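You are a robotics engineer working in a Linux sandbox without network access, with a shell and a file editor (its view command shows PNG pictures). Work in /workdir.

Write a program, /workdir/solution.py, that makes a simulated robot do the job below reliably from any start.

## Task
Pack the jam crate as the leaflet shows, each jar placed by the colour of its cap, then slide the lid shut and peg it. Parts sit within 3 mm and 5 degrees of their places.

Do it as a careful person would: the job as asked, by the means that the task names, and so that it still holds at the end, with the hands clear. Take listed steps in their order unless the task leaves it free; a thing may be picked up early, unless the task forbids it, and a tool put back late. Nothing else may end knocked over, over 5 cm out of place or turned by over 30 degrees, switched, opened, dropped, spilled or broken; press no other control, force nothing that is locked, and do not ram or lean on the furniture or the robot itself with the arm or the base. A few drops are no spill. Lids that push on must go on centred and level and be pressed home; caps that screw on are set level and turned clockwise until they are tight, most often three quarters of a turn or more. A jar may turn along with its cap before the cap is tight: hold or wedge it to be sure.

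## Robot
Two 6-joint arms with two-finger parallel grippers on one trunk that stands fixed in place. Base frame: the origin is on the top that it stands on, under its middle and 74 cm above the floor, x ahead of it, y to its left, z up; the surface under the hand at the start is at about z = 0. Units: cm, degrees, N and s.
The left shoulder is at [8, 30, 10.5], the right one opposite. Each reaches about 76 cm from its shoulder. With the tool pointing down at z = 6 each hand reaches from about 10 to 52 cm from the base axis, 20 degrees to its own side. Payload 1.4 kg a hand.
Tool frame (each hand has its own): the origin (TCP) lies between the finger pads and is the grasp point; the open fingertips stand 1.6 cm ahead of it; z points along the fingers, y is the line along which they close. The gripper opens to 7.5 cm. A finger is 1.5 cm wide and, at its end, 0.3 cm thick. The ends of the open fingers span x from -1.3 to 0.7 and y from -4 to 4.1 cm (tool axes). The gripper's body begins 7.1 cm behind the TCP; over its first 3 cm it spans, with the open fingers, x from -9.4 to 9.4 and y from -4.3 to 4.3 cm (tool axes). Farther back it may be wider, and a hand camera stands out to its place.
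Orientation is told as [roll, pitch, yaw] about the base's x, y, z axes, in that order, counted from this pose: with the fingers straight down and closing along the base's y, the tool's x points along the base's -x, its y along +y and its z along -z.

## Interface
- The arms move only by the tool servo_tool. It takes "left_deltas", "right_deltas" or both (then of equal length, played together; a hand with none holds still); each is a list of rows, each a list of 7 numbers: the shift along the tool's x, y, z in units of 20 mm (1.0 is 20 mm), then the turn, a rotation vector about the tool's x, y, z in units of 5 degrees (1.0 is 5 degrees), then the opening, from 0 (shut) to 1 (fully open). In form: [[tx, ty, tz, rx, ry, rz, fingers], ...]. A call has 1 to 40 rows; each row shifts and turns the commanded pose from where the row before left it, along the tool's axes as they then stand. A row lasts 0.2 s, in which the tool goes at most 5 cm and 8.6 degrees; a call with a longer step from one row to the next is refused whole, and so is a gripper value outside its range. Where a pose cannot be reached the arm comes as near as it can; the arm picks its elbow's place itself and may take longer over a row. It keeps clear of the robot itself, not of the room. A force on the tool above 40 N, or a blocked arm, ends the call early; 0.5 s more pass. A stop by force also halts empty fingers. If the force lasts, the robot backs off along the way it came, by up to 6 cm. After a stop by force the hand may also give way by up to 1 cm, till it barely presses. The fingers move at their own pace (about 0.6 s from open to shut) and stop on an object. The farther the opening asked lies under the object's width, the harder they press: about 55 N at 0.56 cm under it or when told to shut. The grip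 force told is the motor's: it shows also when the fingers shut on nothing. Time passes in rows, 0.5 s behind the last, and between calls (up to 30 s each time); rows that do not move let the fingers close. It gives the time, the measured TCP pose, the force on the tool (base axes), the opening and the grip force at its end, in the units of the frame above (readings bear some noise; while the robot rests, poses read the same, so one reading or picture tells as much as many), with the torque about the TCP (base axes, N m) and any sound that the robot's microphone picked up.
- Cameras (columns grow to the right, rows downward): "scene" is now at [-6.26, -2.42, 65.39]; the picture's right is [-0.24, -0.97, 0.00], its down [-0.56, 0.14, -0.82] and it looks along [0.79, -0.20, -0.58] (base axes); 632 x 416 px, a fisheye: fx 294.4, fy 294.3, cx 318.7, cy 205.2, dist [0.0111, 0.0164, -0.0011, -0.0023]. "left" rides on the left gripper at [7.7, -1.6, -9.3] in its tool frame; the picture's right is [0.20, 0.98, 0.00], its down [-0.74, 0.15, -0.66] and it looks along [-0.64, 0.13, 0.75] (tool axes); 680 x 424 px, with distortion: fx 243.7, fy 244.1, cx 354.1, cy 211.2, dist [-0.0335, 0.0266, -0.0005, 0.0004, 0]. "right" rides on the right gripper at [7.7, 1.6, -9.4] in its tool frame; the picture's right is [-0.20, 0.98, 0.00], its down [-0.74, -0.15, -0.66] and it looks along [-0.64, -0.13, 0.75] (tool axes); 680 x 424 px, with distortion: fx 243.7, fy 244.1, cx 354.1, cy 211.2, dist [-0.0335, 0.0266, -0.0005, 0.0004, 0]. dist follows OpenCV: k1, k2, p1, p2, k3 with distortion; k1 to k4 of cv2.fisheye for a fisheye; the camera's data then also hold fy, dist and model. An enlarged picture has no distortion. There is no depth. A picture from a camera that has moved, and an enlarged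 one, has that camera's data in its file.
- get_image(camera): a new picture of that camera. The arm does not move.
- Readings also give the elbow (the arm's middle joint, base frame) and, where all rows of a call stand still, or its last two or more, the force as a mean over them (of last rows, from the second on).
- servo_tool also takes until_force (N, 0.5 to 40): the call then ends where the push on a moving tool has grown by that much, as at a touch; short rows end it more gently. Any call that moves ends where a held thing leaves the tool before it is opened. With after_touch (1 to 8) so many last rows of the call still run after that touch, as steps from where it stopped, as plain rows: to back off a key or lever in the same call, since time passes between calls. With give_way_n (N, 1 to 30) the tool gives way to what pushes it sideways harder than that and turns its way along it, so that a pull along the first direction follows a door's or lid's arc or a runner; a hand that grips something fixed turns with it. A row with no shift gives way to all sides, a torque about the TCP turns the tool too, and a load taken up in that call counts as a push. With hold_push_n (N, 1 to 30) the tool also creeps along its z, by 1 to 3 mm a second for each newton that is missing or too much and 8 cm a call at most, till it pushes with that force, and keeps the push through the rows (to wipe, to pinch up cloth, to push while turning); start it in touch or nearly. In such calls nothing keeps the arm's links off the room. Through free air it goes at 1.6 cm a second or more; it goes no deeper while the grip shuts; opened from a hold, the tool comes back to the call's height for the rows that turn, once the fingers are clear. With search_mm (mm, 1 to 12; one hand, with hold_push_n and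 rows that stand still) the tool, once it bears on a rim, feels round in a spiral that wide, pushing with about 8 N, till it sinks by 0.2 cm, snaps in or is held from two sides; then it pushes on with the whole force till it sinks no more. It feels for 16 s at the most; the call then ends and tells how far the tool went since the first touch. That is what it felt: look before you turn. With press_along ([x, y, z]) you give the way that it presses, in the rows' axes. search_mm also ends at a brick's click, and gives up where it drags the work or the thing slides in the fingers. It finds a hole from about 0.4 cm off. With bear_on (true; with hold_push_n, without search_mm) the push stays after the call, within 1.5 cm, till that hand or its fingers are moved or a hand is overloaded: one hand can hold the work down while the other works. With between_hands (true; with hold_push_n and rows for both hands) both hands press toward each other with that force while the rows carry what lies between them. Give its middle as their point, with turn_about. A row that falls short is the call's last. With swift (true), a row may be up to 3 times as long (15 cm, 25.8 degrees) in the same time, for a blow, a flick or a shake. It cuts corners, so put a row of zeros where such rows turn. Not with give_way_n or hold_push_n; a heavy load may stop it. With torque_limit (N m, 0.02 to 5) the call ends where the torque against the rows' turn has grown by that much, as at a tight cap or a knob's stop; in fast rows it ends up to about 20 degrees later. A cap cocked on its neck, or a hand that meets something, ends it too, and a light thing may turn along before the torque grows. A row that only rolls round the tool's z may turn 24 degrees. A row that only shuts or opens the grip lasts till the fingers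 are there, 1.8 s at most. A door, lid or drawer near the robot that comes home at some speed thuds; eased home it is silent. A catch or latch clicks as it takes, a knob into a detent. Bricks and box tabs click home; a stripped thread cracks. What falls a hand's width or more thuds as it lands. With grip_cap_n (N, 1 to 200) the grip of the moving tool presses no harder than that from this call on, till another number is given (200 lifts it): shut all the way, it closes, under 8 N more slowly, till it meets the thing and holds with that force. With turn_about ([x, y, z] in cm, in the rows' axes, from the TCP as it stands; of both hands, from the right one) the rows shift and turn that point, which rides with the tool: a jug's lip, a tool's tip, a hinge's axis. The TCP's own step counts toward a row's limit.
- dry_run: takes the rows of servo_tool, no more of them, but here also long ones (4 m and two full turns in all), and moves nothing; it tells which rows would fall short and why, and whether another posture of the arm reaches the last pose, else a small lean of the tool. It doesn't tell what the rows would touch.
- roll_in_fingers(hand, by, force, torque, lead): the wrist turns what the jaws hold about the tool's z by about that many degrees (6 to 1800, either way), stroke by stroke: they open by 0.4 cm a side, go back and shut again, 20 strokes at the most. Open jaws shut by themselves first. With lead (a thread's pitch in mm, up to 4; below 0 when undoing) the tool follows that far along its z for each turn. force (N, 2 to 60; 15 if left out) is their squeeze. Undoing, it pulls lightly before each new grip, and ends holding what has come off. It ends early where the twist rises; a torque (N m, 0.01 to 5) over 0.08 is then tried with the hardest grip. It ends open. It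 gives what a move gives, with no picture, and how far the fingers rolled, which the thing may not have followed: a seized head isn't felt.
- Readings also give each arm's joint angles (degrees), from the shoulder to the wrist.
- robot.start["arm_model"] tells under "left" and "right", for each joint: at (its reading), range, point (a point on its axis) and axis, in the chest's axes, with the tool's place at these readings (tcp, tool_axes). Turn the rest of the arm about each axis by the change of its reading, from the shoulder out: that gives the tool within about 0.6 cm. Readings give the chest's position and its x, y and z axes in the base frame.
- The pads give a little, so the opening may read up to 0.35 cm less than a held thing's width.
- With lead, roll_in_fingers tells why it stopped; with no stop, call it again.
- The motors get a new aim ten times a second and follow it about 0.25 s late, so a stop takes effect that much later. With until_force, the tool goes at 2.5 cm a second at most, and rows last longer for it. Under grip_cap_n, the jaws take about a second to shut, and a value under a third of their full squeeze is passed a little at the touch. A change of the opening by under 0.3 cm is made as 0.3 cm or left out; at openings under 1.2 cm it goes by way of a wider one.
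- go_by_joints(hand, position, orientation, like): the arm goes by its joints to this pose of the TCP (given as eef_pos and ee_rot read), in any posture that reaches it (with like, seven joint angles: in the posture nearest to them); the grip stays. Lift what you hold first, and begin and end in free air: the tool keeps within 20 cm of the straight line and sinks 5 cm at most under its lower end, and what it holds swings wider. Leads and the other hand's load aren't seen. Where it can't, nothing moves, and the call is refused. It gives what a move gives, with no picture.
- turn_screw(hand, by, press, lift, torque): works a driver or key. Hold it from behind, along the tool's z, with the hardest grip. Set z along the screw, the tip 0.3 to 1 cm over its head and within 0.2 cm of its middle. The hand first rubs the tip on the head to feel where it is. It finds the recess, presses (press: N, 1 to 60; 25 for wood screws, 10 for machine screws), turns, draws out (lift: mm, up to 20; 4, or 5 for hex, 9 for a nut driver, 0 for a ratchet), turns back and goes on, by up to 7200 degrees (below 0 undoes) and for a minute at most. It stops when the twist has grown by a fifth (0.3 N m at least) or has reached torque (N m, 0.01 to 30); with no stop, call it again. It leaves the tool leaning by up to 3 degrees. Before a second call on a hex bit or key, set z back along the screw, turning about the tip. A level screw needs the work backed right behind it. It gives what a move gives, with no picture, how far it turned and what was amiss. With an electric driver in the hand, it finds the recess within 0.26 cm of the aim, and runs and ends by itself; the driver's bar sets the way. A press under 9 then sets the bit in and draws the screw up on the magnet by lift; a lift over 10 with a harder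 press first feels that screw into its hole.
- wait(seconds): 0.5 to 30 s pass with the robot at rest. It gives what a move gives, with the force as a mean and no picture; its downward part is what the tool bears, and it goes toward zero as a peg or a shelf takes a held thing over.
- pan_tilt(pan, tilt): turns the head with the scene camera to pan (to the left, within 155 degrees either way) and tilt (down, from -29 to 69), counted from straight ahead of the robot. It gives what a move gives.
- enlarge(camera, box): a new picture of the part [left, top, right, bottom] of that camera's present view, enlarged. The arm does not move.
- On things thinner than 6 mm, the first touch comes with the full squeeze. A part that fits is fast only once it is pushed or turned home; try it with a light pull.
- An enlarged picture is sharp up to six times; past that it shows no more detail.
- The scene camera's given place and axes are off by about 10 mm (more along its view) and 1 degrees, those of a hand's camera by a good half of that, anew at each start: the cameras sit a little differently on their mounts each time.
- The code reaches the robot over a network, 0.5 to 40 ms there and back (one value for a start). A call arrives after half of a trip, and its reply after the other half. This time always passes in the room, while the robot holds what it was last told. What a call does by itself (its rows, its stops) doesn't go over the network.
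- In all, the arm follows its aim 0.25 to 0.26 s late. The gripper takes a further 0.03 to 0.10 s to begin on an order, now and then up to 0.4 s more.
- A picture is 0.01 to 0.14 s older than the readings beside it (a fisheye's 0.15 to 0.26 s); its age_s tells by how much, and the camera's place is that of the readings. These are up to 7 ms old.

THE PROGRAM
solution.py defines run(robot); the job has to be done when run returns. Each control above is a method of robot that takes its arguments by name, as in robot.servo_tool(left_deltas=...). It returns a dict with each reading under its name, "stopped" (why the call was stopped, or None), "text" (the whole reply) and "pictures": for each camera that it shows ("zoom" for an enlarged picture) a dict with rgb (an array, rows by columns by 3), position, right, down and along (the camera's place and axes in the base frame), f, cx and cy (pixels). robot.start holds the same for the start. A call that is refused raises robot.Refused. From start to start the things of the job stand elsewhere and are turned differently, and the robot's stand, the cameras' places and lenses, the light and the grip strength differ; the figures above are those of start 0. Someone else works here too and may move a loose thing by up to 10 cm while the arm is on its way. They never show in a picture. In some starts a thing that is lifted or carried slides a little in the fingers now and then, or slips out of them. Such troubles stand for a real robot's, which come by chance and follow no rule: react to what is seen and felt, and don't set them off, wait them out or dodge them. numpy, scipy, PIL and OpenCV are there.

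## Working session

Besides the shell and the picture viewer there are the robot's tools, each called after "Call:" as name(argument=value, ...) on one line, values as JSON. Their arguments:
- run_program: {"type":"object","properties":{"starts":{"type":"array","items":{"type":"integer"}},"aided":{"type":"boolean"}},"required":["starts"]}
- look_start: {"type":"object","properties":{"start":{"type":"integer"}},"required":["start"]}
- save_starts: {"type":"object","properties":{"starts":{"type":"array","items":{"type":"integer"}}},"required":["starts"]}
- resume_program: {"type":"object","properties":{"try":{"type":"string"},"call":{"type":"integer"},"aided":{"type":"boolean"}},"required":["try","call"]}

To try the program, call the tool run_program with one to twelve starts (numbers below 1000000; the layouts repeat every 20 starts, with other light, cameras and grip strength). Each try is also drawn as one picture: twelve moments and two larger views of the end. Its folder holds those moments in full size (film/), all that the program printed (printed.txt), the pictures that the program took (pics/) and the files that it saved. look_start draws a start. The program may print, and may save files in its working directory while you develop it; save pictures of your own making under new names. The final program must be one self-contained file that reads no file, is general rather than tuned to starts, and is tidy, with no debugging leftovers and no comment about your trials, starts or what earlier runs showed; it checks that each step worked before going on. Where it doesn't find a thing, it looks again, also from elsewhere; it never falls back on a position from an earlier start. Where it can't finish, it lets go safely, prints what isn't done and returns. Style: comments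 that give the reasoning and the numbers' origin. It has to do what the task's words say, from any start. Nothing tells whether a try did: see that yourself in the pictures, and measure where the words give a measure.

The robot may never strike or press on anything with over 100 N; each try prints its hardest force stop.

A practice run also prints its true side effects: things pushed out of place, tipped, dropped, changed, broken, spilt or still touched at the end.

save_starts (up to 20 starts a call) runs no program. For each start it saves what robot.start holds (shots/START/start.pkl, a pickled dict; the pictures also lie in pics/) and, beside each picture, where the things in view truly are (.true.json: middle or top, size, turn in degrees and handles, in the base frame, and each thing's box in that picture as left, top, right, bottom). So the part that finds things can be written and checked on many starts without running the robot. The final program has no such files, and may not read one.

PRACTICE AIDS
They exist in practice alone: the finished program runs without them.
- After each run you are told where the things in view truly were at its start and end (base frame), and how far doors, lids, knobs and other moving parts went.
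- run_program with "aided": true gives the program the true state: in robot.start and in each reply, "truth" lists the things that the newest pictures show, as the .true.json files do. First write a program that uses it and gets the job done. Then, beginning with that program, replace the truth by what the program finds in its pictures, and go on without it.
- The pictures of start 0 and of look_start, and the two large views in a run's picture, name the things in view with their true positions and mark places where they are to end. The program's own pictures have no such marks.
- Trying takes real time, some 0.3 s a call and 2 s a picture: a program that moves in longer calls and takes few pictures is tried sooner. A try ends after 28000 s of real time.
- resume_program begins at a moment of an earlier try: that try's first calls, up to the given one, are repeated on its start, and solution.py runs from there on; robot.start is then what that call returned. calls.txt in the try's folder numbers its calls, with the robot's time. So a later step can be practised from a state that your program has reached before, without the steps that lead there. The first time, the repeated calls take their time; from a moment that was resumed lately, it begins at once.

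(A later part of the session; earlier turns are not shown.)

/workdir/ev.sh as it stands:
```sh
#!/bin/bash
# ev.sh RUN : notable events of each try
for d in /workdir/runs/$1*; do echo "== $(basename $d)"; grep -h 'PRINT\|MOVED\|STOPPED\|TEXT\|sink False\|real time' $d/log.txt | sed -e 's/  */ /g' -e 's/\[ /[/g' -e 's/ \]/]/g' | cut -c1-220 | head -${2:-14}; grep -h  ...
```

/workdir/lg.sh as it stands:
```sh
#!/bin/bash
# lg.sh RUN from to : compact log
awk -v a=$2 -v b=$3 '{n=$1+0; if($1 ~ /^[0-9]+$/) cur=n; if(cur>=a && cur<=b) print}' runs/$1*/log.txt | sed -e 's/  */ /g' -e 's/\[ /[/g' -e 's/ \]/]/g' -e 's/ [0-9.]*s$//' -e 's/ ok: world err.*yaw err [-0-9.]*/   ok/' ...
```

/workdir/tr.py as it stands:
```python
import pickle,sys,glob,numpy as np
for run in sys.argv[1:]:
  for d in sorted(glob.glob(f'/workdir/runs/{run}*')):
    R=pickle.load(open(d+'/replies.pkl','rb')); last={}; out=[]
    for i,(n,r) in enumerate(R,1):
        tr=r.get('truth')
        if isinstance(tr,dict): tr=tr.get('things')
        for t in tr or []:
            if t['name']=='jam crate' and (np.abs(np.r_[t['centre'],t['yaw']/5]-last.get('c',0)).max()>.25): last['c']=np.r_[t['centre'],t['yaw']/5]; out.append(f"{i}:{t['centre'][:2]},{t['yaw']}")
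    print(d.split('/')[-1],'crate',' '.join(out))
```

```bash
cd /workdir; ./ev.sh 018; python3 tr.py 018_start0; ./lg.sh 018_start0 13 56 | grep -v 'ok in' | cut -c1-140
```

```text
== 018_start0
17 PRINT Trouble: the crate is not where it should be
24 MOVED crate [0.77 -7.05 -0.06 -0.05 -0.1 -2.15]
45 MOVED long divider [-0.51 2.23 -0.08 -0.12 0.05 2.]
54 STOPPED stopped in row 24 (right hand): the held thing left the tool; the commanded pose is now the measured one
54 PRINT Trouble: the right arm stopped: stopped in row 24 (right hand): the held thing left the tool; the commanded pose is now the measured one
65 PRINT Trouble: the parts tray is not to be seen
73 PRINT Trouble: the parts tray is not to be seen
73 PRINT Not done: long divider, short divider 1, short divider 2, lid, peg, red jar, purple jar, yellow jar, green jar, blue jar, orange jar
real time 247
== 018_start10
12 PRINT Trouble: the blue jar is not to be seen
144 MOVED red jar [0.18 0.01 0.14 0.03 -3.27 0.01]
152 MOVED red jar [1.23 0.04 0.13 -0.03 -10.1 -0.02]
159 MOVED red jar [-1.25 0. 0.09 0.24 10.03 -0.01]
249 MOVED green jar [0.19 0.02 -0.48 0.19 -0.97 0.]
284 MOVED blue jar [0.12 0.01 -0.59 0.04 -0.92 0.02]
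real time 946
 [24.0, 3.9] -90.0 | red [-0.2 -0.05] | pur [-0.2 -0.05] | yel [-0.1 -0.05] | gre [-0.1 0.05] | blu [-0.1 0.15] | ora [-0.2 0.05] | sho [-0.05 0.1] yaw 0.0 | sho [-0.05 0.] yaw 0.0
== 018_start4
207 MOVED yellow jar [0.18 0.02 -0.41 0.18 -1.97 -0.]
397 MOVED lid [-0.03 0.39 -0.62 2.76 -1.16 0.03]
real time 961
 [23.1, 1.5] -88.0 | red [0.01 0.16] | pur [-0.19 0.05] | yel [0.01 0.15] | gre [-0.11 0.06] | blu [-0.1 0.14] | ora [-0.1 0.05] | sho [-0.05 0.01] yaw 2.0 | sho [-0.05 -0.] yaw 0.0
== 018_start6
131 MOVED red jar [0.64 0.05 0.44 -0.06 -7.39 -0.01]
133 MOVED red jar [-0.7 -0.02 -0.31 0.1 7.39 0.01]
165 STOPPED stopped in row 4 (left hand): the held thing left the tool; the commanded pose is now the measured one
165 PRINT Trouble: the left arm stopped: stopped in row 4 (left hand): the held thing left the tool; the commanded pose is now the measured one
229 MOVED yellow jar [-0.03 -0.01 -0.04 0.05 1.02 0.02]
304 MOVED crate [-0.11 0.21 0.07 0.1 0.01 0.37]
373 MOVED crate [0.57 -0.23 -0.12 0. -0.05 1.3]
real time 1035
 [23.5, 3.3] -91.0 | red [-0.05 -0.16] | pur [-0.05 -0.04] | yel [-0.05 0.05] | gre [0.05 -0.06] | blu [0.06 -0.14] | ora [0.05 0.05] | sho [0.05 -0.05] yaw -1.0 | sho [0.05 -0.15] yaw 1.0
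== 018_start8
17 MOVED crate [0.08 0.85 0.02 -0.07 0.07 0.49]
137 MOVED red jar [0.39 -0.01 -0.32 0.14 -9.37 0.]
139 MOVED red jar [-0.35 -0.01 0.37 -0.21 9.11 0.01]
145 MOVED red jar [0.81 0.01 -0.49 0.05 -1.94 -0.03]
288 MOVED blue jar [-0.17 0.02 0.05 0.12 0.67 0.01]
real time 969
 [22.5, 2.9] -90.0 | red [-0.3 0.35] | pur [0. 0.05] | yel [0.1 0.15] | gre [0. 0.05] | blu [0.1 0.25] | ora [0.1 0.15] | sho [-0.05 0.] yaw 0.0 | sho [0.05 0.] yaw 1.0
== 018_start9
10 MOVED lid [0.03 0.1 -0.12 -0.22 -0.25 -0.12]
138 MOVED red jar [0.51 0.05 0.48 -0.13 -6.22 0.]
140 MOVED red jar [-0.59 -0.03 -0.36 -0.13 6.27 -0.01]
146 MOVED red jar [0.7 0. -0.36 0.12 -12.15 0.02]
151 MOVED red jar [-0.58 -0.04 0.48 -0.39 11.74 0.04]
255 MOVED crate [-0.05 0.26 0. -0.09 0.06 0.3]
real time 963
 [23.6, 3.0] -91.0 | red [-0.15 0.04] | pur [-0.06 0.16] | yel [-0.15 -0.05] | gre [-0.05 -0.06] | blu [0.05 0.06] | ora [0.05 -0.05] | sho [0.05 0.05] yaw -1.0 | sho [0.05 0.05] yaw 0.0
018_start0 crate 1:[37.3, 1.9],-94.0 16:[30.2, 1.7],-96.0 36:[23.0, 2.9],-91.0 54:[11.7, 12.8],-136.0
 14 fit crate share 0.96 n 452 odd 2.7 shift [-0.34 -0.12 0.39 2.39 0.64 -0.52]
 17 fit crate share 0.37 n 485 odd 31.0 shift [0.56 0.25 0.18 0.56 0.82 -0.95]
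 17 fit crate share 0.62 n 452 odd 2.2 shift [0.56 -2.22 -0.11 -0.04 0.22 -1.95] LOOSE
17 PRINT Trouble: the crate is not where it should be
 17 t=38 > recover
 17 t=38 > survey
 24 fit crate share 0.27 n 1055 odd 28.1 shift [0.22 -0.09 -0.52 -0.53 0.18 -0.48]
 24 fit crate share 0.96 n 1094 odd 13.2 shift [0.77 -7.05 -0.06 -0.05 -0.1 -2.15] LOOSE
24 MOVED crate [0.77 -7.05 -0.06 -0.05 -0.1 -2.15]
 25 fit long divider share 0.88 n 197 odd 2.9 shift [-0.02 -0.16 0.27 0.17 -0.1 -0.05]
 25 fit long divider share 0.88 n 197 odd 3.4 shift [-0.04 -0.2 0.31 0.22 -0.09 -0.04] LOOSE
 25 fit short divider 1 share 0.95 n 111 odd 0.2 shift [-0. 0.01 -0.04 -0.02 -0.03 -0.04]
 25 fit short divider 2 share 0.95 n 113 odd 0.5 shift [0.04 0.01 -0.02 -0.05 -0.01 0.08]
 25 fit lid share 0.89 n 401 odd 25.3 shift [0.13 0.26 -0.27 -0.68 -0.23 -0.37]
 25 fit lid share 0.90 n 401 odd 20.6 shift [0.13 0.27 -0.28 -0.68 -0.28 -0.42] LOOSE
 25 fit peg share 0.86 n 50 odd 0.5 shift [-0.01 -0.06 0.03 -0.11 -0.01 -0.03]
 25 fit peg share 0.85 n 50 odd 0.1 shift [-0.01 -0.06 0.02 -0.1 -0.01 -0.02] LOOSE
 26 fit red jar share 0.90 n 180 odd 1.7 shift [0.04 0.06 -0.09 0.03 0.19 0.03]
 26 fit purple jar share 0.88 n 194 odd 2.0 shift [0.07 0.05 -0.13 0.11 0.14 0.1]
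 26 fit purple jar share 0.88 n 196 odd 1.8 shift [0.08 0.06 -0.14 0.09 0.11 0.06] LOOSE
 26 fit yellow jar share 0.94 n 195 odd 2.7 shift [0.18 0.11 -0.18 0.07 -0.1 0.08]
 26 fit green jar share 0.92 n 167 odd 3.9 shift [0.21 0.1 -0.25 -0.06 0.07 0.04]
 26 fit blue jar share 0.96 n 217 odd 2.0 shift [0.13 0.08 -0.15 0.06 -0.1 0.03]
 26 fit orange jar share 0.92 n 201 odd 4.1 shift [0.12 0.11 -0.22 -0.02 0.15 0.09]
 26 t=45 > bring_crate
 26 t=45 > view_crate left
 28 fit crate share 0.93 n 445 odd 2.0 shift [0.14 0.17 0.34 0.25 -0.32 -0.08]
 31 fit crate share 0.95 n 516 odd 5.7 shift [0.21 -0.09 0.26 -0.1 -0.3 -0.21]
 32 go left [23.83 2.23 11.76] miss [0.07 0.12 0.02] [0.27 0.05 -0.27] F [2.2 -3.5 3.2] gap 3.2
 33 fit crate share 0.96 n 520 odd 3.3 shift [-0.07 0.04 0.11 0.02 -0.11 0.17]
 34 go left [23.83 2.2 7.96] miss [-0.02 0.06 0.05] [0.12 0.08 -0.07] F [-1.6 2. 0.4] gap 3.2
 36 go left [16.45 2.69 7.97] miss [-0.01 0.16 0.1] [-0.08 -0.11 -1.12] F [-0.4 5.3 -0.1] gap 0.99
 38 go left [16.41 2.8 14.89] miss [0.15 0.07 -0.31] [0.18 0.1 -0.12] F [-1.3 5.8 -4.5] gap 3.17
 39 fit crate share 0.96 n 518 odd 2.8 shift [-0.02 0. 0.14 -0.24 -0.28 -0.05]
 39 t=67 > view_crate left
 41 fit crate share 0.94 n 430 odd 6.5 shift [-0.18 0.11 -0.21 -0.15 0.18 0.47]
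 43 t=75 > pick long divider
 45 fit lid share 0.80 n 207 odd 4.3 shift [-0.66 0.22 -0.38 -3.71 1.34 0.11]
 45 fit lid share 0.80 n 209 odd 2.3 shift [-0.66 0.22 -0.37 -3.7 1.35 0.08] LOOSE
 45 fit long divider share 0.67 n 87 odd 2.3 shift [-0.04 -0.12 -0.12 0. 0.02 -0.2]
 45 fit long divider share 0.91 n 91 odd 1.8 shift [-0.51 2.23 -0.08 -0.12 0.05 2.] LOOSE
45 MOVED long divider [-0.51 2.23 -0.08 -0.12 0.05 2.]
 46 go right [46.16 -25.32 8.21] miss [-0.18 -0.04 -0.06] [-0.2 0.15 0.] F [-6.9 -0.4 -2.2] gap 2.41
 47 fit long divider share 0.91 n 113 odd 21.7 shift [-0.2 0.3 -0.82 -0.84 0.28 0.13]
 47 fit long divider share 0.89 n 109 odd 14.5 shift [-0.05 0.32 -0.87 -0.82 0.15 0.06] LOOSE
 48 go right [46.28 -25.2 5.19] miss [-0.03 0.01 -0.] [-0.02 0.13 -0.03] F [-0.7 -0.8 1.6] gap 2.41
 49 fit long divider share 0.71 n 135 odd 5.6 shift [0.1 0.13 -0.08 -0.33 0.18 0.18]
 49 fit long divider share 0.70 n 141 odd 10.8 shift [-1.63 -2.77 0.09 0.96 0.1 5.46] LOOSE
 51 go right [46.23 -25.1 7.76] miss [0.84 -0.03 -0.72] [0.02 -1.56 0.14] F [-6.7 0.1 -6.9] gap 0.3
 52 go right [46.75 -25.17 15.55] miss [0.99 0.02 -0.96] [-0.16 -0.7 0.67] F [-6.6 -1.3 -9.2] gap 0.46
 53 fit long divider share 0.73 n 129 odd 31.8 shift [0.07 0.24 -0. 2.57 0.44 -1.12]
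 53 fit long divider share 0.90 n 134 odd 65.2 shift [1.39 0.29 -0.67 5.31 2.01 -0.54] LOOSE
 53 t=89 > bring long divider
54 STOPPED stopped in row 24 (right hand): the held thing left the tool; the commanded pose is now the measured one
54 PRINT Trouble: the right arm stopped: stopped in row 24 (right hand): the held thing left the tool; the commanded pose is now the measure
 54 t=96 > recover
 55 t=97 > survey
```

View /workdir/runs/018_start0/film.png

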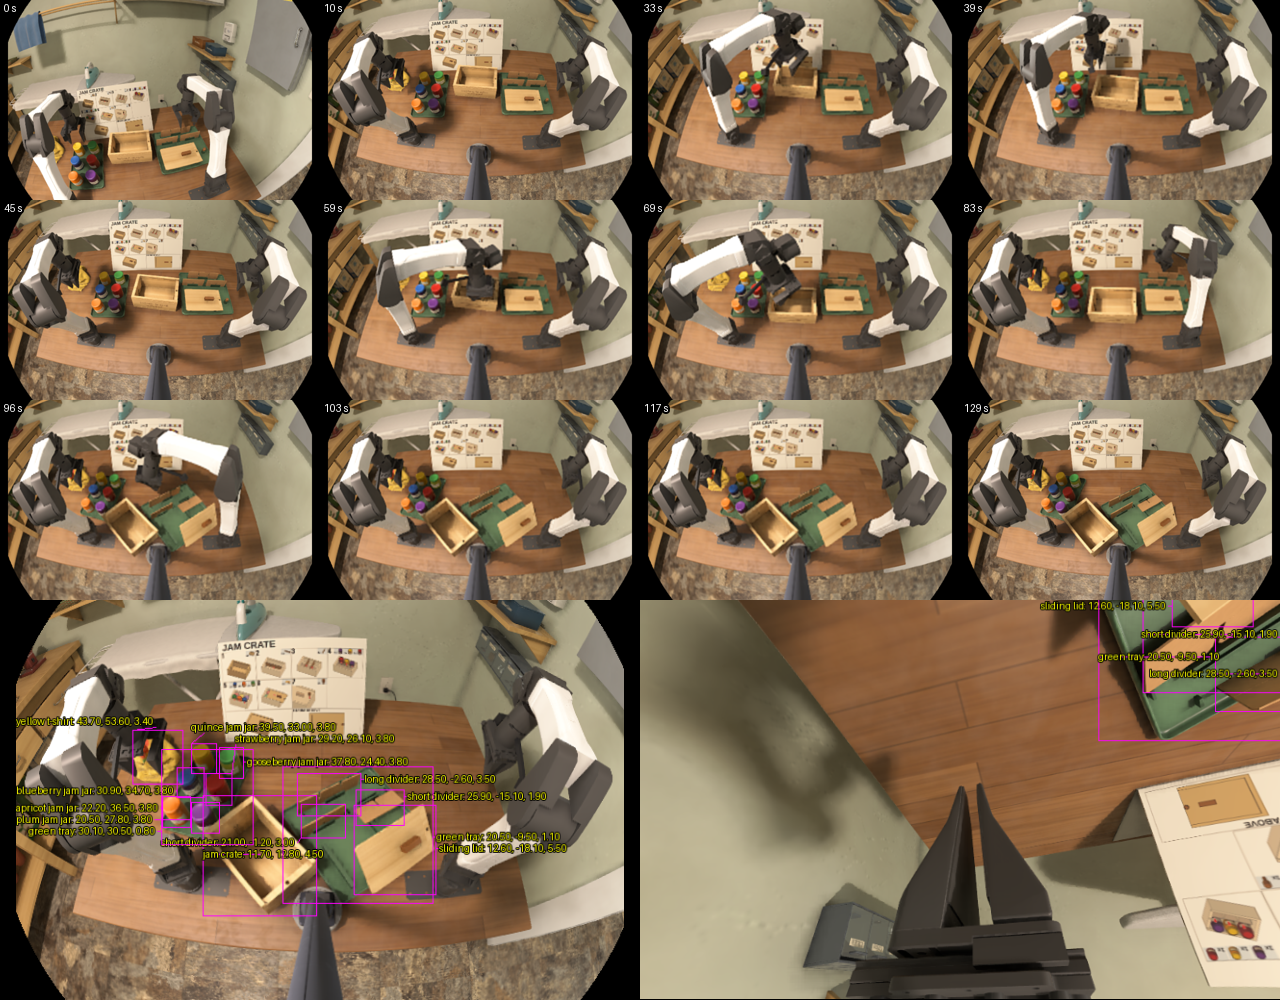

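```bash
cd /workdir && cat > ovs.py <<'E'
import cv2,numpy as np,sys,glob
d=glob.glob('/workdir/runs/'+sys.argv[1])[0]; H=int(sys.argv[2]); cols=int(sys.argv[3])
ims=[cv2.imread(f'{d}/ov_{int(n):03d}.jpg') for n in sys.argv[4:]]
ims=[cv2.resize(i,None,fx=H/i.shape[0],fy=H/i.shape[0],interpolation=cv2.INTER_AREA) for i in ims if i is not None]
rows=[np.hstack(ims[k:k+cols]) for k in range(0,len(ims),cols)]; W=max(r.shape[1] for r in rows)
cv2.imwrite('/workdir/m.png',np.vstack([np.pad(r,((0,0),(0,W-r.shape[1]),(0,0))) for r in rows]))
E
python3 ovs.py 018_start0 440 2 45 47 49 53; awk '{n=$1+0; if($1 ~ /^[0-9]+$/) cur=n; if((cur>=7 && cur<=12)||(cur>=45&&cur<=53)) print}' runs/018_start0/log.txt | grep -v 'jar' | sed -e 's/  */ /g' -e 's/in crate.*true//' | cut -c1-130 | tail -42
```

```text
 10 fit parts tray share 0.81 n 1110 odd 0.4 shift [ 0.26 -0.09 0.1 -0.18 -0.32 1.29] 0.4s
 10 fit long divider share 0.91 n 160 odd 1.8 shift [-0.12 -0.14 0.19 0.28 -0.21 0.03] 0.2s
 ok: world err [ 0.74 -0.19 0. ] yaw err -0.6  [26.37 8.56 3. ] yaw -90.0 tilt 0
 10 fit short divider 1 share 0.96 n 90 odd 0.2 shift [ 0.07 0.03 -0.02 0.08 0.02 0.12] 0.1s
 ok: world err [ 0.84 -0.22 -0. ] yaw err -0.5  [19.97 2.6 3. ] yaw -90.0 tilt 0
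 10 fit short divider 2 share 0.86 n 118 odd 0.1 shift [-0.02 0.01 0. 0.13 -0.03 -0.04] 0.2s
 10 fit short divider 2 share 0.90 n 118 odd 0.4 shift [-0.07 -0.03 0.05 0.09 -0.12 -0.22] LOOSE 0.1s
 ok: world err [ 0.68 -0.15 0.01] yaw err -0.6  [33.53 3.55 3. ] yaw -90.0 tilt 0
 10 fit lid share 0.91 n 326 odd 10.1 shift [-0.1 -0.27 0.29 0.76 0.39 0.43] 0.2s
 ok: world err [ 0.62 -0.17 -0.05] yaw err -0.1  [25.29 -7.55 3. ] yaw -90.0 tilt 0
 10 fit peg share 0.85 n 41 odd 0.5 shift [-0.01 0.04 0.01 -0.37 -0. 0.02] 0.1s
 10 fit peg share 0.85 n 41 odd 0.4 shift [-0.01 0.04 0.02 -0.36 -0. 0.01] LOOSE 0.1s
 ok: world err [ 0.68 -0.19 0.1 ] yaw err -0.4  [38.29 -7.15 2.3 ] yaw -90.0 tilt 0
 ok: world err [ 1.13 -0.36 -0. ] yaw err -57.0  [-19.53 -7.48 3.8 ] yaw -123.0 tilt 0
 ok: world err [ 1.1 -0.4 -0. ] yaw err -85.0  [-18.71 -16.24 3.8 ] yaw -95.0 tilt 0
 ok: world err [ 1.13 -0.71 -0. ] yaw err -71.0  [-29.2 0.36 3.8 ] yaw -109.0 tilt 0
 ok: world err [ 1.06 -0.67 -0. ] yaw err 81.0  [-20.44 1.28 3.8 ] yaw -81.0 tilt 0
 ok: world err [ 1.22 -0.57 -0. ] yaw err 53.0  [-28.28 -8.39 3.8 ] yaw -53.0 tilt 0
 ok: world err [ 1.29 -0.5 -0. ] yaw err 67.0  [-27.47 -17.16 3.8 ] yaw -67.0 tilt 0
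 12 t=10 > bring_crate
 12 t=10 > view_crate left
 45 fit lid share 0.80 n 207 odd 4.3 shift [-0.66 0.22 -0.38 -3.71 1.34 0.11] 0.5s
 45 fit lid share 0.80 n 209 odd 2.3 shift [-0.66 0.22 -0.37 -3.7 1.35 0.08] LOOSE 0.4s
 ok: world err [-0.1 -0.39 -0.05] yaw err -0.4  [25.61 5.45 3. ] yaw -90.0 tilt 0
 45 fit long divider share 0.67 n 87 odd 2.3 shift [-0.04 -0.12 -0.12 0. 0.02 -0.2 ] 0.1s
 45 fit long divider share 0.91 n 91 odd 1.8 shift [-0.51 2.23 -0.08 -0.12 0.05 2. ] LOOSE 0.1s
45 MOVED long divider [-0.51 2.23 -0.08 -0.12 0.05 2. ]
 ok: world err [ 2.16 -0.06 0.03] yaw err 1.4  [27.53 21.48 3. ] yaw -90.0 tilt 0
 46 go right [ 46.16 -25.32 8.21] miss [-0.18 -0.04 -0.06] [-0.2 0.15 0. ] F [-6.9 -0.4 -2.2] gap 2.41
 47 fit long divider share 0.91 n 113 odd 21.7 shift [-0.2 0.3 -0.82 -0.84 0.28 0.13] 0.2s
 47 fit long divider share 0.89 n 109 odd 14.5 shift [-0.05 0.32 -0.87 -0.82 0.15 0.06] LOOSE 0.1s
 ok: world err [2.29 0.07 0.01] yaw err 1.6  [27.53 21.48 3. ] yaw -90.0 tilt 0
 48 go right [ 46.28 -25.2 5.19] miss [-0.03 0.01 -0. ] [-0.02 0.13 -0.03] F [-0.7 -0.8 1.6] gap 2.41
 49 fit long divider share 0.71 n 135 odd 5.6 shift [ 0.1 0.13 -0.08 -0.33 0.18 0.18] 0.3s
 49 fit long divider share 0.70 n 141 odd 10.8 shift [-1.63 -2.77 0.09 0.96 0.1 5.46] LOOSE 0.2s
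 ok: world err [2.3 0.06 0.01] yaw err 1.7  [27.53 21.48 3. ] yaw -90.0 tilt 1
 51 go right [ 46.23 -25.1 7.76] miss [ 0.84 -0.03 -0.72] [ 0.02 -1.56 0.14] F [-6.7 0.1 -6.9] gap 0.3
 52 go right [ 46.75 -25.17 15.55] miss [ 0.99 0.02 -0.96] [-0.16 -0.7 0.67] F [-6.6 -1.3 -9.2] gap 0.46
 53 fit long divider share 0.73 n 129 odd 31.8 shift [ 0.07 0.24 -0. 2.57 0.44 -1.12] 0.2s
 53 fit long divider share 0.90 n 134 odd 65.2 shift [ 1.39 0.29 -0.67 5.31 2.01 -0.54] LOOSE 0.2s
 ok: world err [ 2.82 -0.13 1.35] yaw err 0.5  [27.41 22.78 11.1 ] yaw -89.0 tilt 21
 53 t=89 > bring long divider
```

View /workdir/m.png

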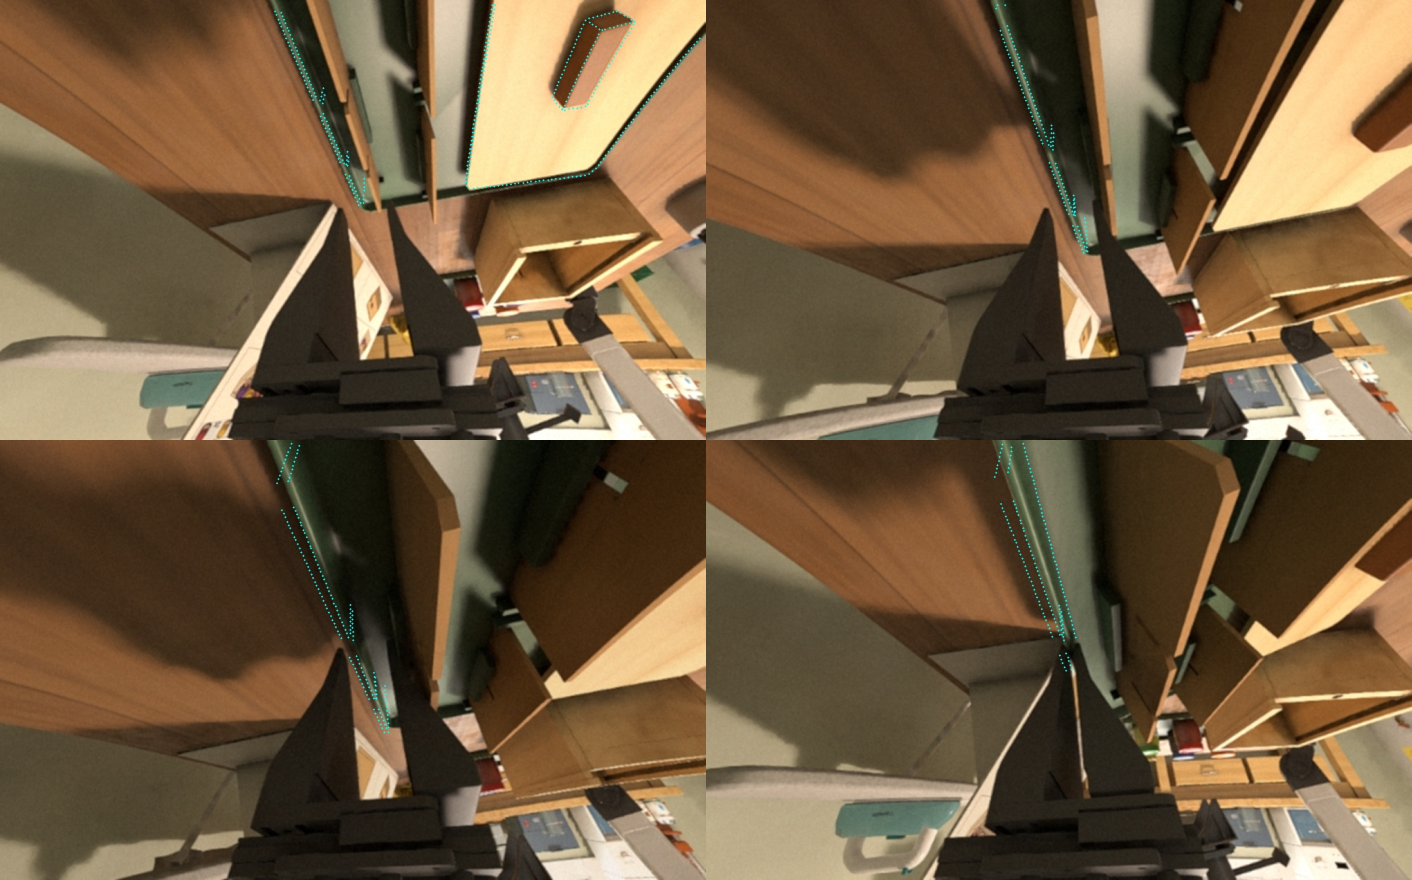

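```bash
cd /workdir && ./lg.sh 018_start8 128 155 | grep -v 'fit crate\|fit [pygbo]\|n 0 ' | cut -c1-140 | tail -48; python3 ovs.py 018_start8 440 2 134 137 139 145; ls runs/018_start8/ov_13* runs/018_start8/ov_14* | xargs -n1 basename | tr '\n' ' '
```

```text
 133 fit red jar share 0.72 n 135 odd 0.9 shift [0.18 0.02 -0.28 -0.3 0.26 0.] LOOSE
   ok in crate [-19.49 9.2 13.72] true [-19.4 9.2 13.7] yaw -125.0 tilt 3
 133 t=203 > bring red jar
 136 fit red jar share 0.83 n 141 odd 6.4 shift [-0.06 -0.05 -0.06 -0.38 0.73 -0.01]
 136 fit red jar share 0.84 n 138 odd 2.0 shift [-0.06 -0.06 -0.08 -0.51 0.8 -0.03] LOOSE
   ok in crate [-6.05 3.21 13.73] true [-5.7 3.1 13.7] yaw 81.0 tilt 2
 137 fit red jar share 0.63 n 29 odd 7.0 shift [0.2 0.04 -0.25 0.01 0.03 -0.01]
 137 fit red jar share 0.72 n 28 odd 3.2 shift [0.39 -0.01 -0.32 0.14 -9.37 0.] LOOSE
137 MOVED red jar [0.39 -0.01 -0.32 0.14 -9.37 0.]
   ok in crate [-5.83 3.34 13.36] true [-5.7 3.1 13.7] yaw 81.0 tilt 2
 137 t=214 > insert_jar red jar
 137 t=214 > line_up red jar 0.2
 138 go left [24.65 8.95 17.07] miss [0.04 -0.09 0.2] [-0.67 -0.02 -0.26] F [1. -0.1 -0.3] gap 4.86
 139 fit red jar share 0.88 n 138 odd 21.1 shift [-0.34 -0.01 0.36 -0.2 9.04 -0.02]
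 139 fit red jar share 0.88 n 139 odd 2.8 shift [-0.35 -0.01 0.37 -0.21 9.11 0.01] LOOSE
139 MOVED red jar [-0.35 -0.01 0.37 -0.21 9.11 0.01]
   ok in crate [-5.64 2.61 13.38] true [-5.5 2.5 13.4] yaw 81.0 tilt 9
 141 go left [25.4 9.39 16.76] miss [0.01 0.08 -0.17] [0.16 0.34 0.2] F [-0.1 -2.5 -4.9] gap 4.86
 line_up None offset [0.15 -0.28 8.65 -0.34 0.17 0.2] height 8.66
 141 t=220 > sink red jar 8.370000000000001 
 142 go left [25.4 9.39 15.71] miss [-0. -0.03 0.07] [0.14 -0.1 0.] F [3.9 -4.8 1.7] gap 4.86
 sink True offset [0.26 -0.24 7.84 0.1 0.13 0.] height 7.85
 142 t=221 > line_up red jar 0.15
 143 go left [25.65 9.64 13.59] miss [-0.05 -0.02 0.1] [-0.03 -0.01 0.11] F [1.9 -3.9 0.9] gap 4.86
 144 fit red jar share 0.85 n 131 odd 0.3 shift [-0.03 -0. 0.07 -0.01 -0.09 0.03]
 144 fit red jar share 0.84 n 132 odd 0.0 shift [-0.03 -0. 0.07 0. -0.1 -0.01] LOOSE
   ok in crate [-6.09 3.01 9.79] true [-6. 2.7 9.7] yaw 81.0 tilt 0
 145 fit red jar share 0.58 n 14 odd 0.5 shift [0.06 0.01 -0.08 -0.01 0. -0.04]
 145 fit red jar share 0.70 n 26 odd 4.8 shift [0.81 0.01 -0.49 0.05 -1.94 -0.03] LOOSE
145 MOVED red jar [0.81 0.01 -0.49 0.05 -1.94 -0.03]
   ok in crate [-5.57 2.35 9.31] true [-6. 2.7 9.7] yaw 81.0 tilt 0
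 146 go left [26.08 10.05 14.01] miss [-0.1 0.06 0.09] [-0. 0.23 -0.08] F [-1.8 2.5 -5.8] gap 4.86
 line_up None offset [-0.06 -0.13 5.74 -0.23 -0. -0.08] height 5.75
 146 t=224 > sink red jar 5.2 
 147 go left [26.08 10.05 12.96] miss [-0.1 -0.02 0.16] [-0.14 0.23 -0.07] F [-0.3 -1.2 -0.3] gap 4.86
 sink True offset [0.03 -0.13 4.77 -0.23 -0.14 -0.07] height 4.78
 147 t=226 > line_up red jar 0.1
 148 go left [26.08 10.05 9.06] miss [-0.17 -0.03 0.09] [-0.33 -0.1 -0.14] F [-0.1 0.7 0.] gap 4.86
 149 fit red jar share 0.84 n 87 odd 8.5 shift [-0.2 0.02 0.14 -0.27 -1.47 -0.05]
 149 fit red jar share 0.89 n 86 odd 4.8 shift [-0.81 0.01 0.49 0.27 1.8 -0.04] LOOSE
   ok in crate [-6.14 3.04 4.72] true [-6.4 3.3 5.2] yaw 81.0 tilt 2
 line_up None offset [0.06 -0.07 0.73 -0.83 -0.7 0.] height 0.78
 150 t=228 > seat red jar 0.13
 151 go left [25.87 9.94 8.25] miss [-0.08 -0.09 0.03] [-0.46 -0.03 -0.11] F [0.3 1.4 0.5] gap 4.86
 152 go left [25.92 10.05 9.] miss [-0.08 -0. -0.23] [-0.08 0.12 -0.] F [-1.6 1.3 -4.1] gap 4.86
 153 go left [25.92 10.05 8.25] miss [-0.02 -0.1 0.07] [-0.3 0.07 -0.] F [-1. -0.4 0.8] gap 4.86
 seat None offset [0.08 -0.12 -0.07 -0.15 -0.36 -0.1] height -0.05
 154 t=232 > let_go red jar 5.35
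ov_133.jpg ov_136.jpg ov_137.jpg ov_139.jpg ov_140.jpg ov_144.jpg ov_145.jpg ov_149.jpg [ WARN:0@0.008] global loadsave.cpp:275 findDecoder imread_('/workdir/runs/018_start8/ov_134.jpg'): can't open/read file: check file path/integrity
```

View /workdir/m.png

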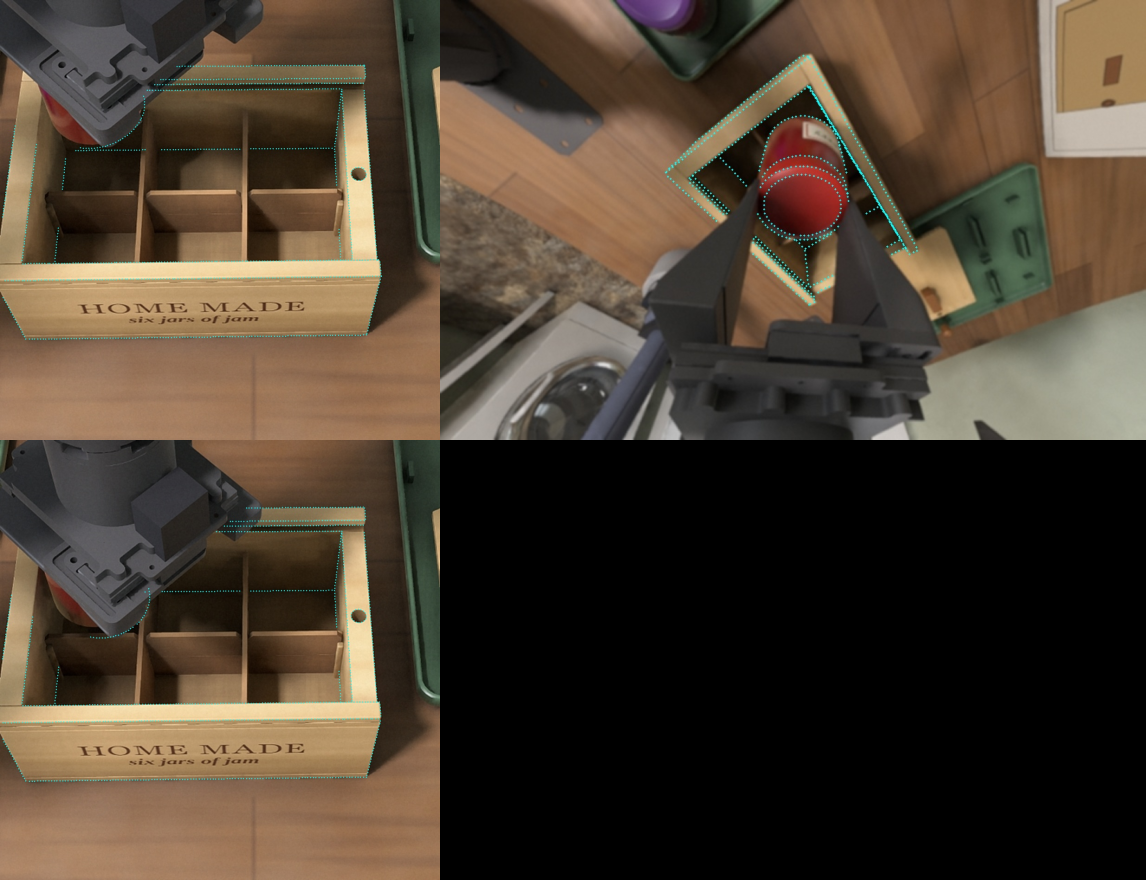

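```bash
cd /workdir && for a in "018_start10 245 250" "018_start10 280 285" "018_start4 203 208" "018_start6 162 167" ; do echo "-- $a"; ./lg.sh $a | grep -v 'fit crate\|n 0 ' | cut -c1-130; done; ./lg.sh 018_start6 372 374 | cut -c1-130;  ./lg.sh 018_start10 12 12 | cut -c1-100
```

```text
-- 018_start10 245 250
 245 go left [41.66 21.46 10.21] miss [-0.03 0.15 -0.16] [0.11 0.06 0.1] F [-2.8 0.7 -6.2] gap 4.87
 246 go left [41.15 21.72 17.6] miss [0.05 0.06 0.11] [0.5 -0.29 0.14] F [2.7 0.2 -1.7] gap 4.87
 247 fit green jar share 0.94 n 143 odd 0.5 shift [0.05 -0.01 -0.02 0.03 -0. 0.]
   ok in crate [-17.96 17.48 13.85] true [-18.1 17.5 13.8] yaw -83.0 tilt 4
 247 t=345 > bring green jar
 249 fit green jar share 0.90 n 142 odd 23.0 shift [0.14 0. -0.34 0.04 -1.31 -0.04]
 249 fit green jar share 0.94 n 140 odd 1.3 shift [0.19 0.02 -0.48 0.19 -0.97 0.] LOOSE
249 MOVED green jar [0.19 0.02 -0.48 0.19 -0.97 0.]
   ok in crate [-5.99 -3.26 13.21] true [-6.2 -3.1 13.3] yaw -10.0 tilt 3
 250 fit green jar share 0.99 n 160 odd 4.3 shift [0.04 0.01 0.04 -0.2 -0.42 -0.01]
   ok in crate [-6.15 -3.08 13.19] true [-6.2 -3.1 13.3] yaw -10.0 tilt 3
 250 t=351 > insert_jar green jar
 250 t=351 > line_up green jar 0.2
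-- 018_start10 280 285
 280 go left [32.43 30.28 10.35] miss [-0.09 0.05 -0.03] [0.18 -0.13 0.07] F [-1.6 0.4 -6.7] gap 4.87
 281 go left [32.34 30.33 17.55] miss [-0.06 0.1 -0.17] [0.18 0.02 0.17] F [-2.9 -0.7 -5.8] gap 4.87
 282 fit blue jar share 0.94 n 139 odd 1.0 shift [0.04 0. -0.01 -0.06 -0.37 0.01]
   ok in crate [-26.64 8.81 13.38] true [-26.7 8.8 13.4] yaw -55.0 tilt 0
 282 t=385 > bring blue jar
 284 fit blue jar share 0.88 n 142 odd 54.4 shift [0.08 0.01 -0.51 0.11 -1.27 0.02]
 284 fit blue jar share 0.93 n 140 odd 1.5 shift [0.12 0.01 -0.59 0.04 -0.92 0.02] LOOSE
284 MOVED blue jar [0.12 0.01 -0.59 0.04 -0.92 0.02]
   ok in crate [6.01 -2.79 13.2] true [5.8 -2.7 13.1] yaw -56.0 tilt 1
 285 t=391 > insert_jar blue jar
 285 t=391 > line_up blue jar 0.2
-- 018_start4 203 208
 203 fit yellow jar share 0.89 n 146 odd 2.0 shift [-0.04 -0.04 -0.03 0.13 0.2 0.01]
 203 fit yellow jar share 0.90 n 146 odd 1.5 shift [-0.04 -0.04 -0.03 0.14 0.19 0.01] LOOSE
   ok in crate [-28.07 20.09 3.82] true [-28.01 20.19 3.8] yaw -113.0 tilt 0
 205 go left [41.93 29.59 10.28] miss [-0.03 -0.07 -0.15] [0.03 -0.09 -0.1] F [-0.1 0.4 -5.4] gap 4.92
 206 go left [41.9 29.52 17.49] miss [-0.13 -0. 0.05] [0.05 -0.4 -0.01] F [-3. 0.3 -3.9] gap 4.9
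 207 fit yellow jar share 0.81 n 145 odd 42.3 shift [0.14 0.01 -0.41 0.12 -1.57 0.01]
 207 fit yellow jar share 0.88 n 145 odd 1.0 shift [0.18 0.02 -0.41 0.18 -1.97 -0.] LOOSE
207 MOVED yellow jar [0.18 0.02 -0.41 0.18 -1.97 -0.]
   ok in crate [-27.96 19.98 13.3] true [-28.02 20.09 13.3] yaw -116.0 tilt 2
 207 t=306 > bring yellow jar
-- 018_start6 162 167
 162 fit purple jar share 0.89 n 155 odd 2.8 shift [-0.11 0.05 0.05 -0.19 0.05 -0.03]
 162 fit purple jar share 0.89 n 155 odd 1.2 shift [-0.11 0.05 0.05 -0.19 0.04 -0.03] LOOSE
   ok in crate [-17.99 0.46 3.83] true [-18.01 0.39 3.8] yaw -97.0 tilt 0
 164 go left [22.63 21.39 10.4] miss [0.2 -0.01 -0.14] [-0.12 -0.11 0.16] F [1.6 -0.7 -5.1] gap 4.89
165 STOPPED stopped in row 4 (left hand): the held thing left the tool; the commanded pose is now the measured one
165 PRINT Trouble: the left arm stopped: stopped in row 4 (left hand): the held thing left the tool; the commanded pose is now the
 165 t=258 > recover
 166 t=259 > survey
 373 fit lid share 0.84 n 231 odd 0.6 shift [-0.05 -0.01 -0. 0.04 0.02 0.04]
 373 fit lid share 0.85 n 225 odd 0.1 shift [0.03 -0.01 0.01 0.07 0.07 -0.02] LOOSE
   ok in crate [22.44 0.18 10.95] true [22.6 0.19 11.1] yaw -91.0 tilt 1
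 373 fit crate share 0.85 n 22 odd 2.8 shift [-0.05 -0.12 -0.11 -0.05 -0.07 0.35]
 373 fit crate share 0.92 n 22 odd 1.0 shift [0.57 -0.23 -0.12 0. -0.05 1.3] LOOSE
373 MOVED crate [0.57 -0.23 -0.12 0. -0.05 1.3]
 374 fit crate share 0.94 n 546 odd 7.2 shift [-0.57 0.27 -0.03 -0.14 -0.04 -1.09]
 374 fit lid share 0.99 n 190 odd 6.6 shift [0.02 0.16 -0.17 -0.45 -0.17 0.04]
   ok in crate [22.46 0.29 11.08] true [22.6 0.19 11.1] yaw -91.0 tilt 0
 374 t=501 > insert_lid lid
 374 t=501 > start_lid lid
 374 t=501 > line_up lid 0.08
 12 fit red jar share 0.95 n 155 odd 1.3 shift [0.07 0.32 -0.08 0.19 -0.05 0.03]
 12 fit red jar share 0.97 n 160 odd 1.6 shift [0.21 0.31 -0.02 0.23 -0.07 0.09]
 12 fit red jar share 0.98 n 126 odd 1.2 shift [-0.18 0.34 -0.09 0.17 -0.01 0.06]
 12 fit red jar share 0.94 n 155 odd 15.2 shift [3.67 1.51 -0.06 0.2 -0.13 -0.01]
 12 fit red jar share 0.97 n 159 odd 20.5 shift [-3.95 -2.07 -0.08 0.18 -0.02 -0.18]
 12 fit red jar share 0.98 n 126 odd 7.6 shift [2.22 1.54 -0.07 0.18 -0.04 0.04]
 12 fit red jar share 0.96 n 159 odd 18.7 shift [3.82 2.12 -0.02 0.24 -0.13 0.24]
 12 fit red jar share 0.56 n 102 odd 2.1 shift [0.7 0.1 -0.14 0.21 0.07 0.01]
 12 fit red jar share 0.96 n 159 odd 20.9 shift [4.43 -2.68 -0.05 0.22 -0.12 -1.6]
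 12 fit red jar share 0.56 n 101 odd 14.7 shift [3.96 0.03 0.17 -0.07 -0.13 0.02]
 12 fit red jar share 0.95 n 160 odd 19.7 shift [-2.22 4.5 0.03 0.3 -0.07 1.92]
 12 fit red jar share 0.49 n 93 odd 1.9 shift [-1.3 -0.62 -0.02 -0.11 0.03 -0.29]
 12 fit red jar share 0.57 n 101 odd 17.2 shift [0.34 5.4 0.18 0.02 -0.04 2.26]
 12 fit red jar share 0.60 n 85 odd 1.6 shift [-0.21 -0.63 -0.12 0.11 -0.14 -0.2]
 12 fit red jar share 0.58 n 160 odd 6.0 shift [0.36 2.05 -0.24 -0.01 0.23 0.85]
 12 fit red jar share 0.41 n 103 odd 0.6 shift [0.05 0.63 -0.09 0.04 0.05 0.31]
12 PRINT Trouble: the blue jar is not to be seen
 12 t=10 > recover
 12 t=10 > survey
```

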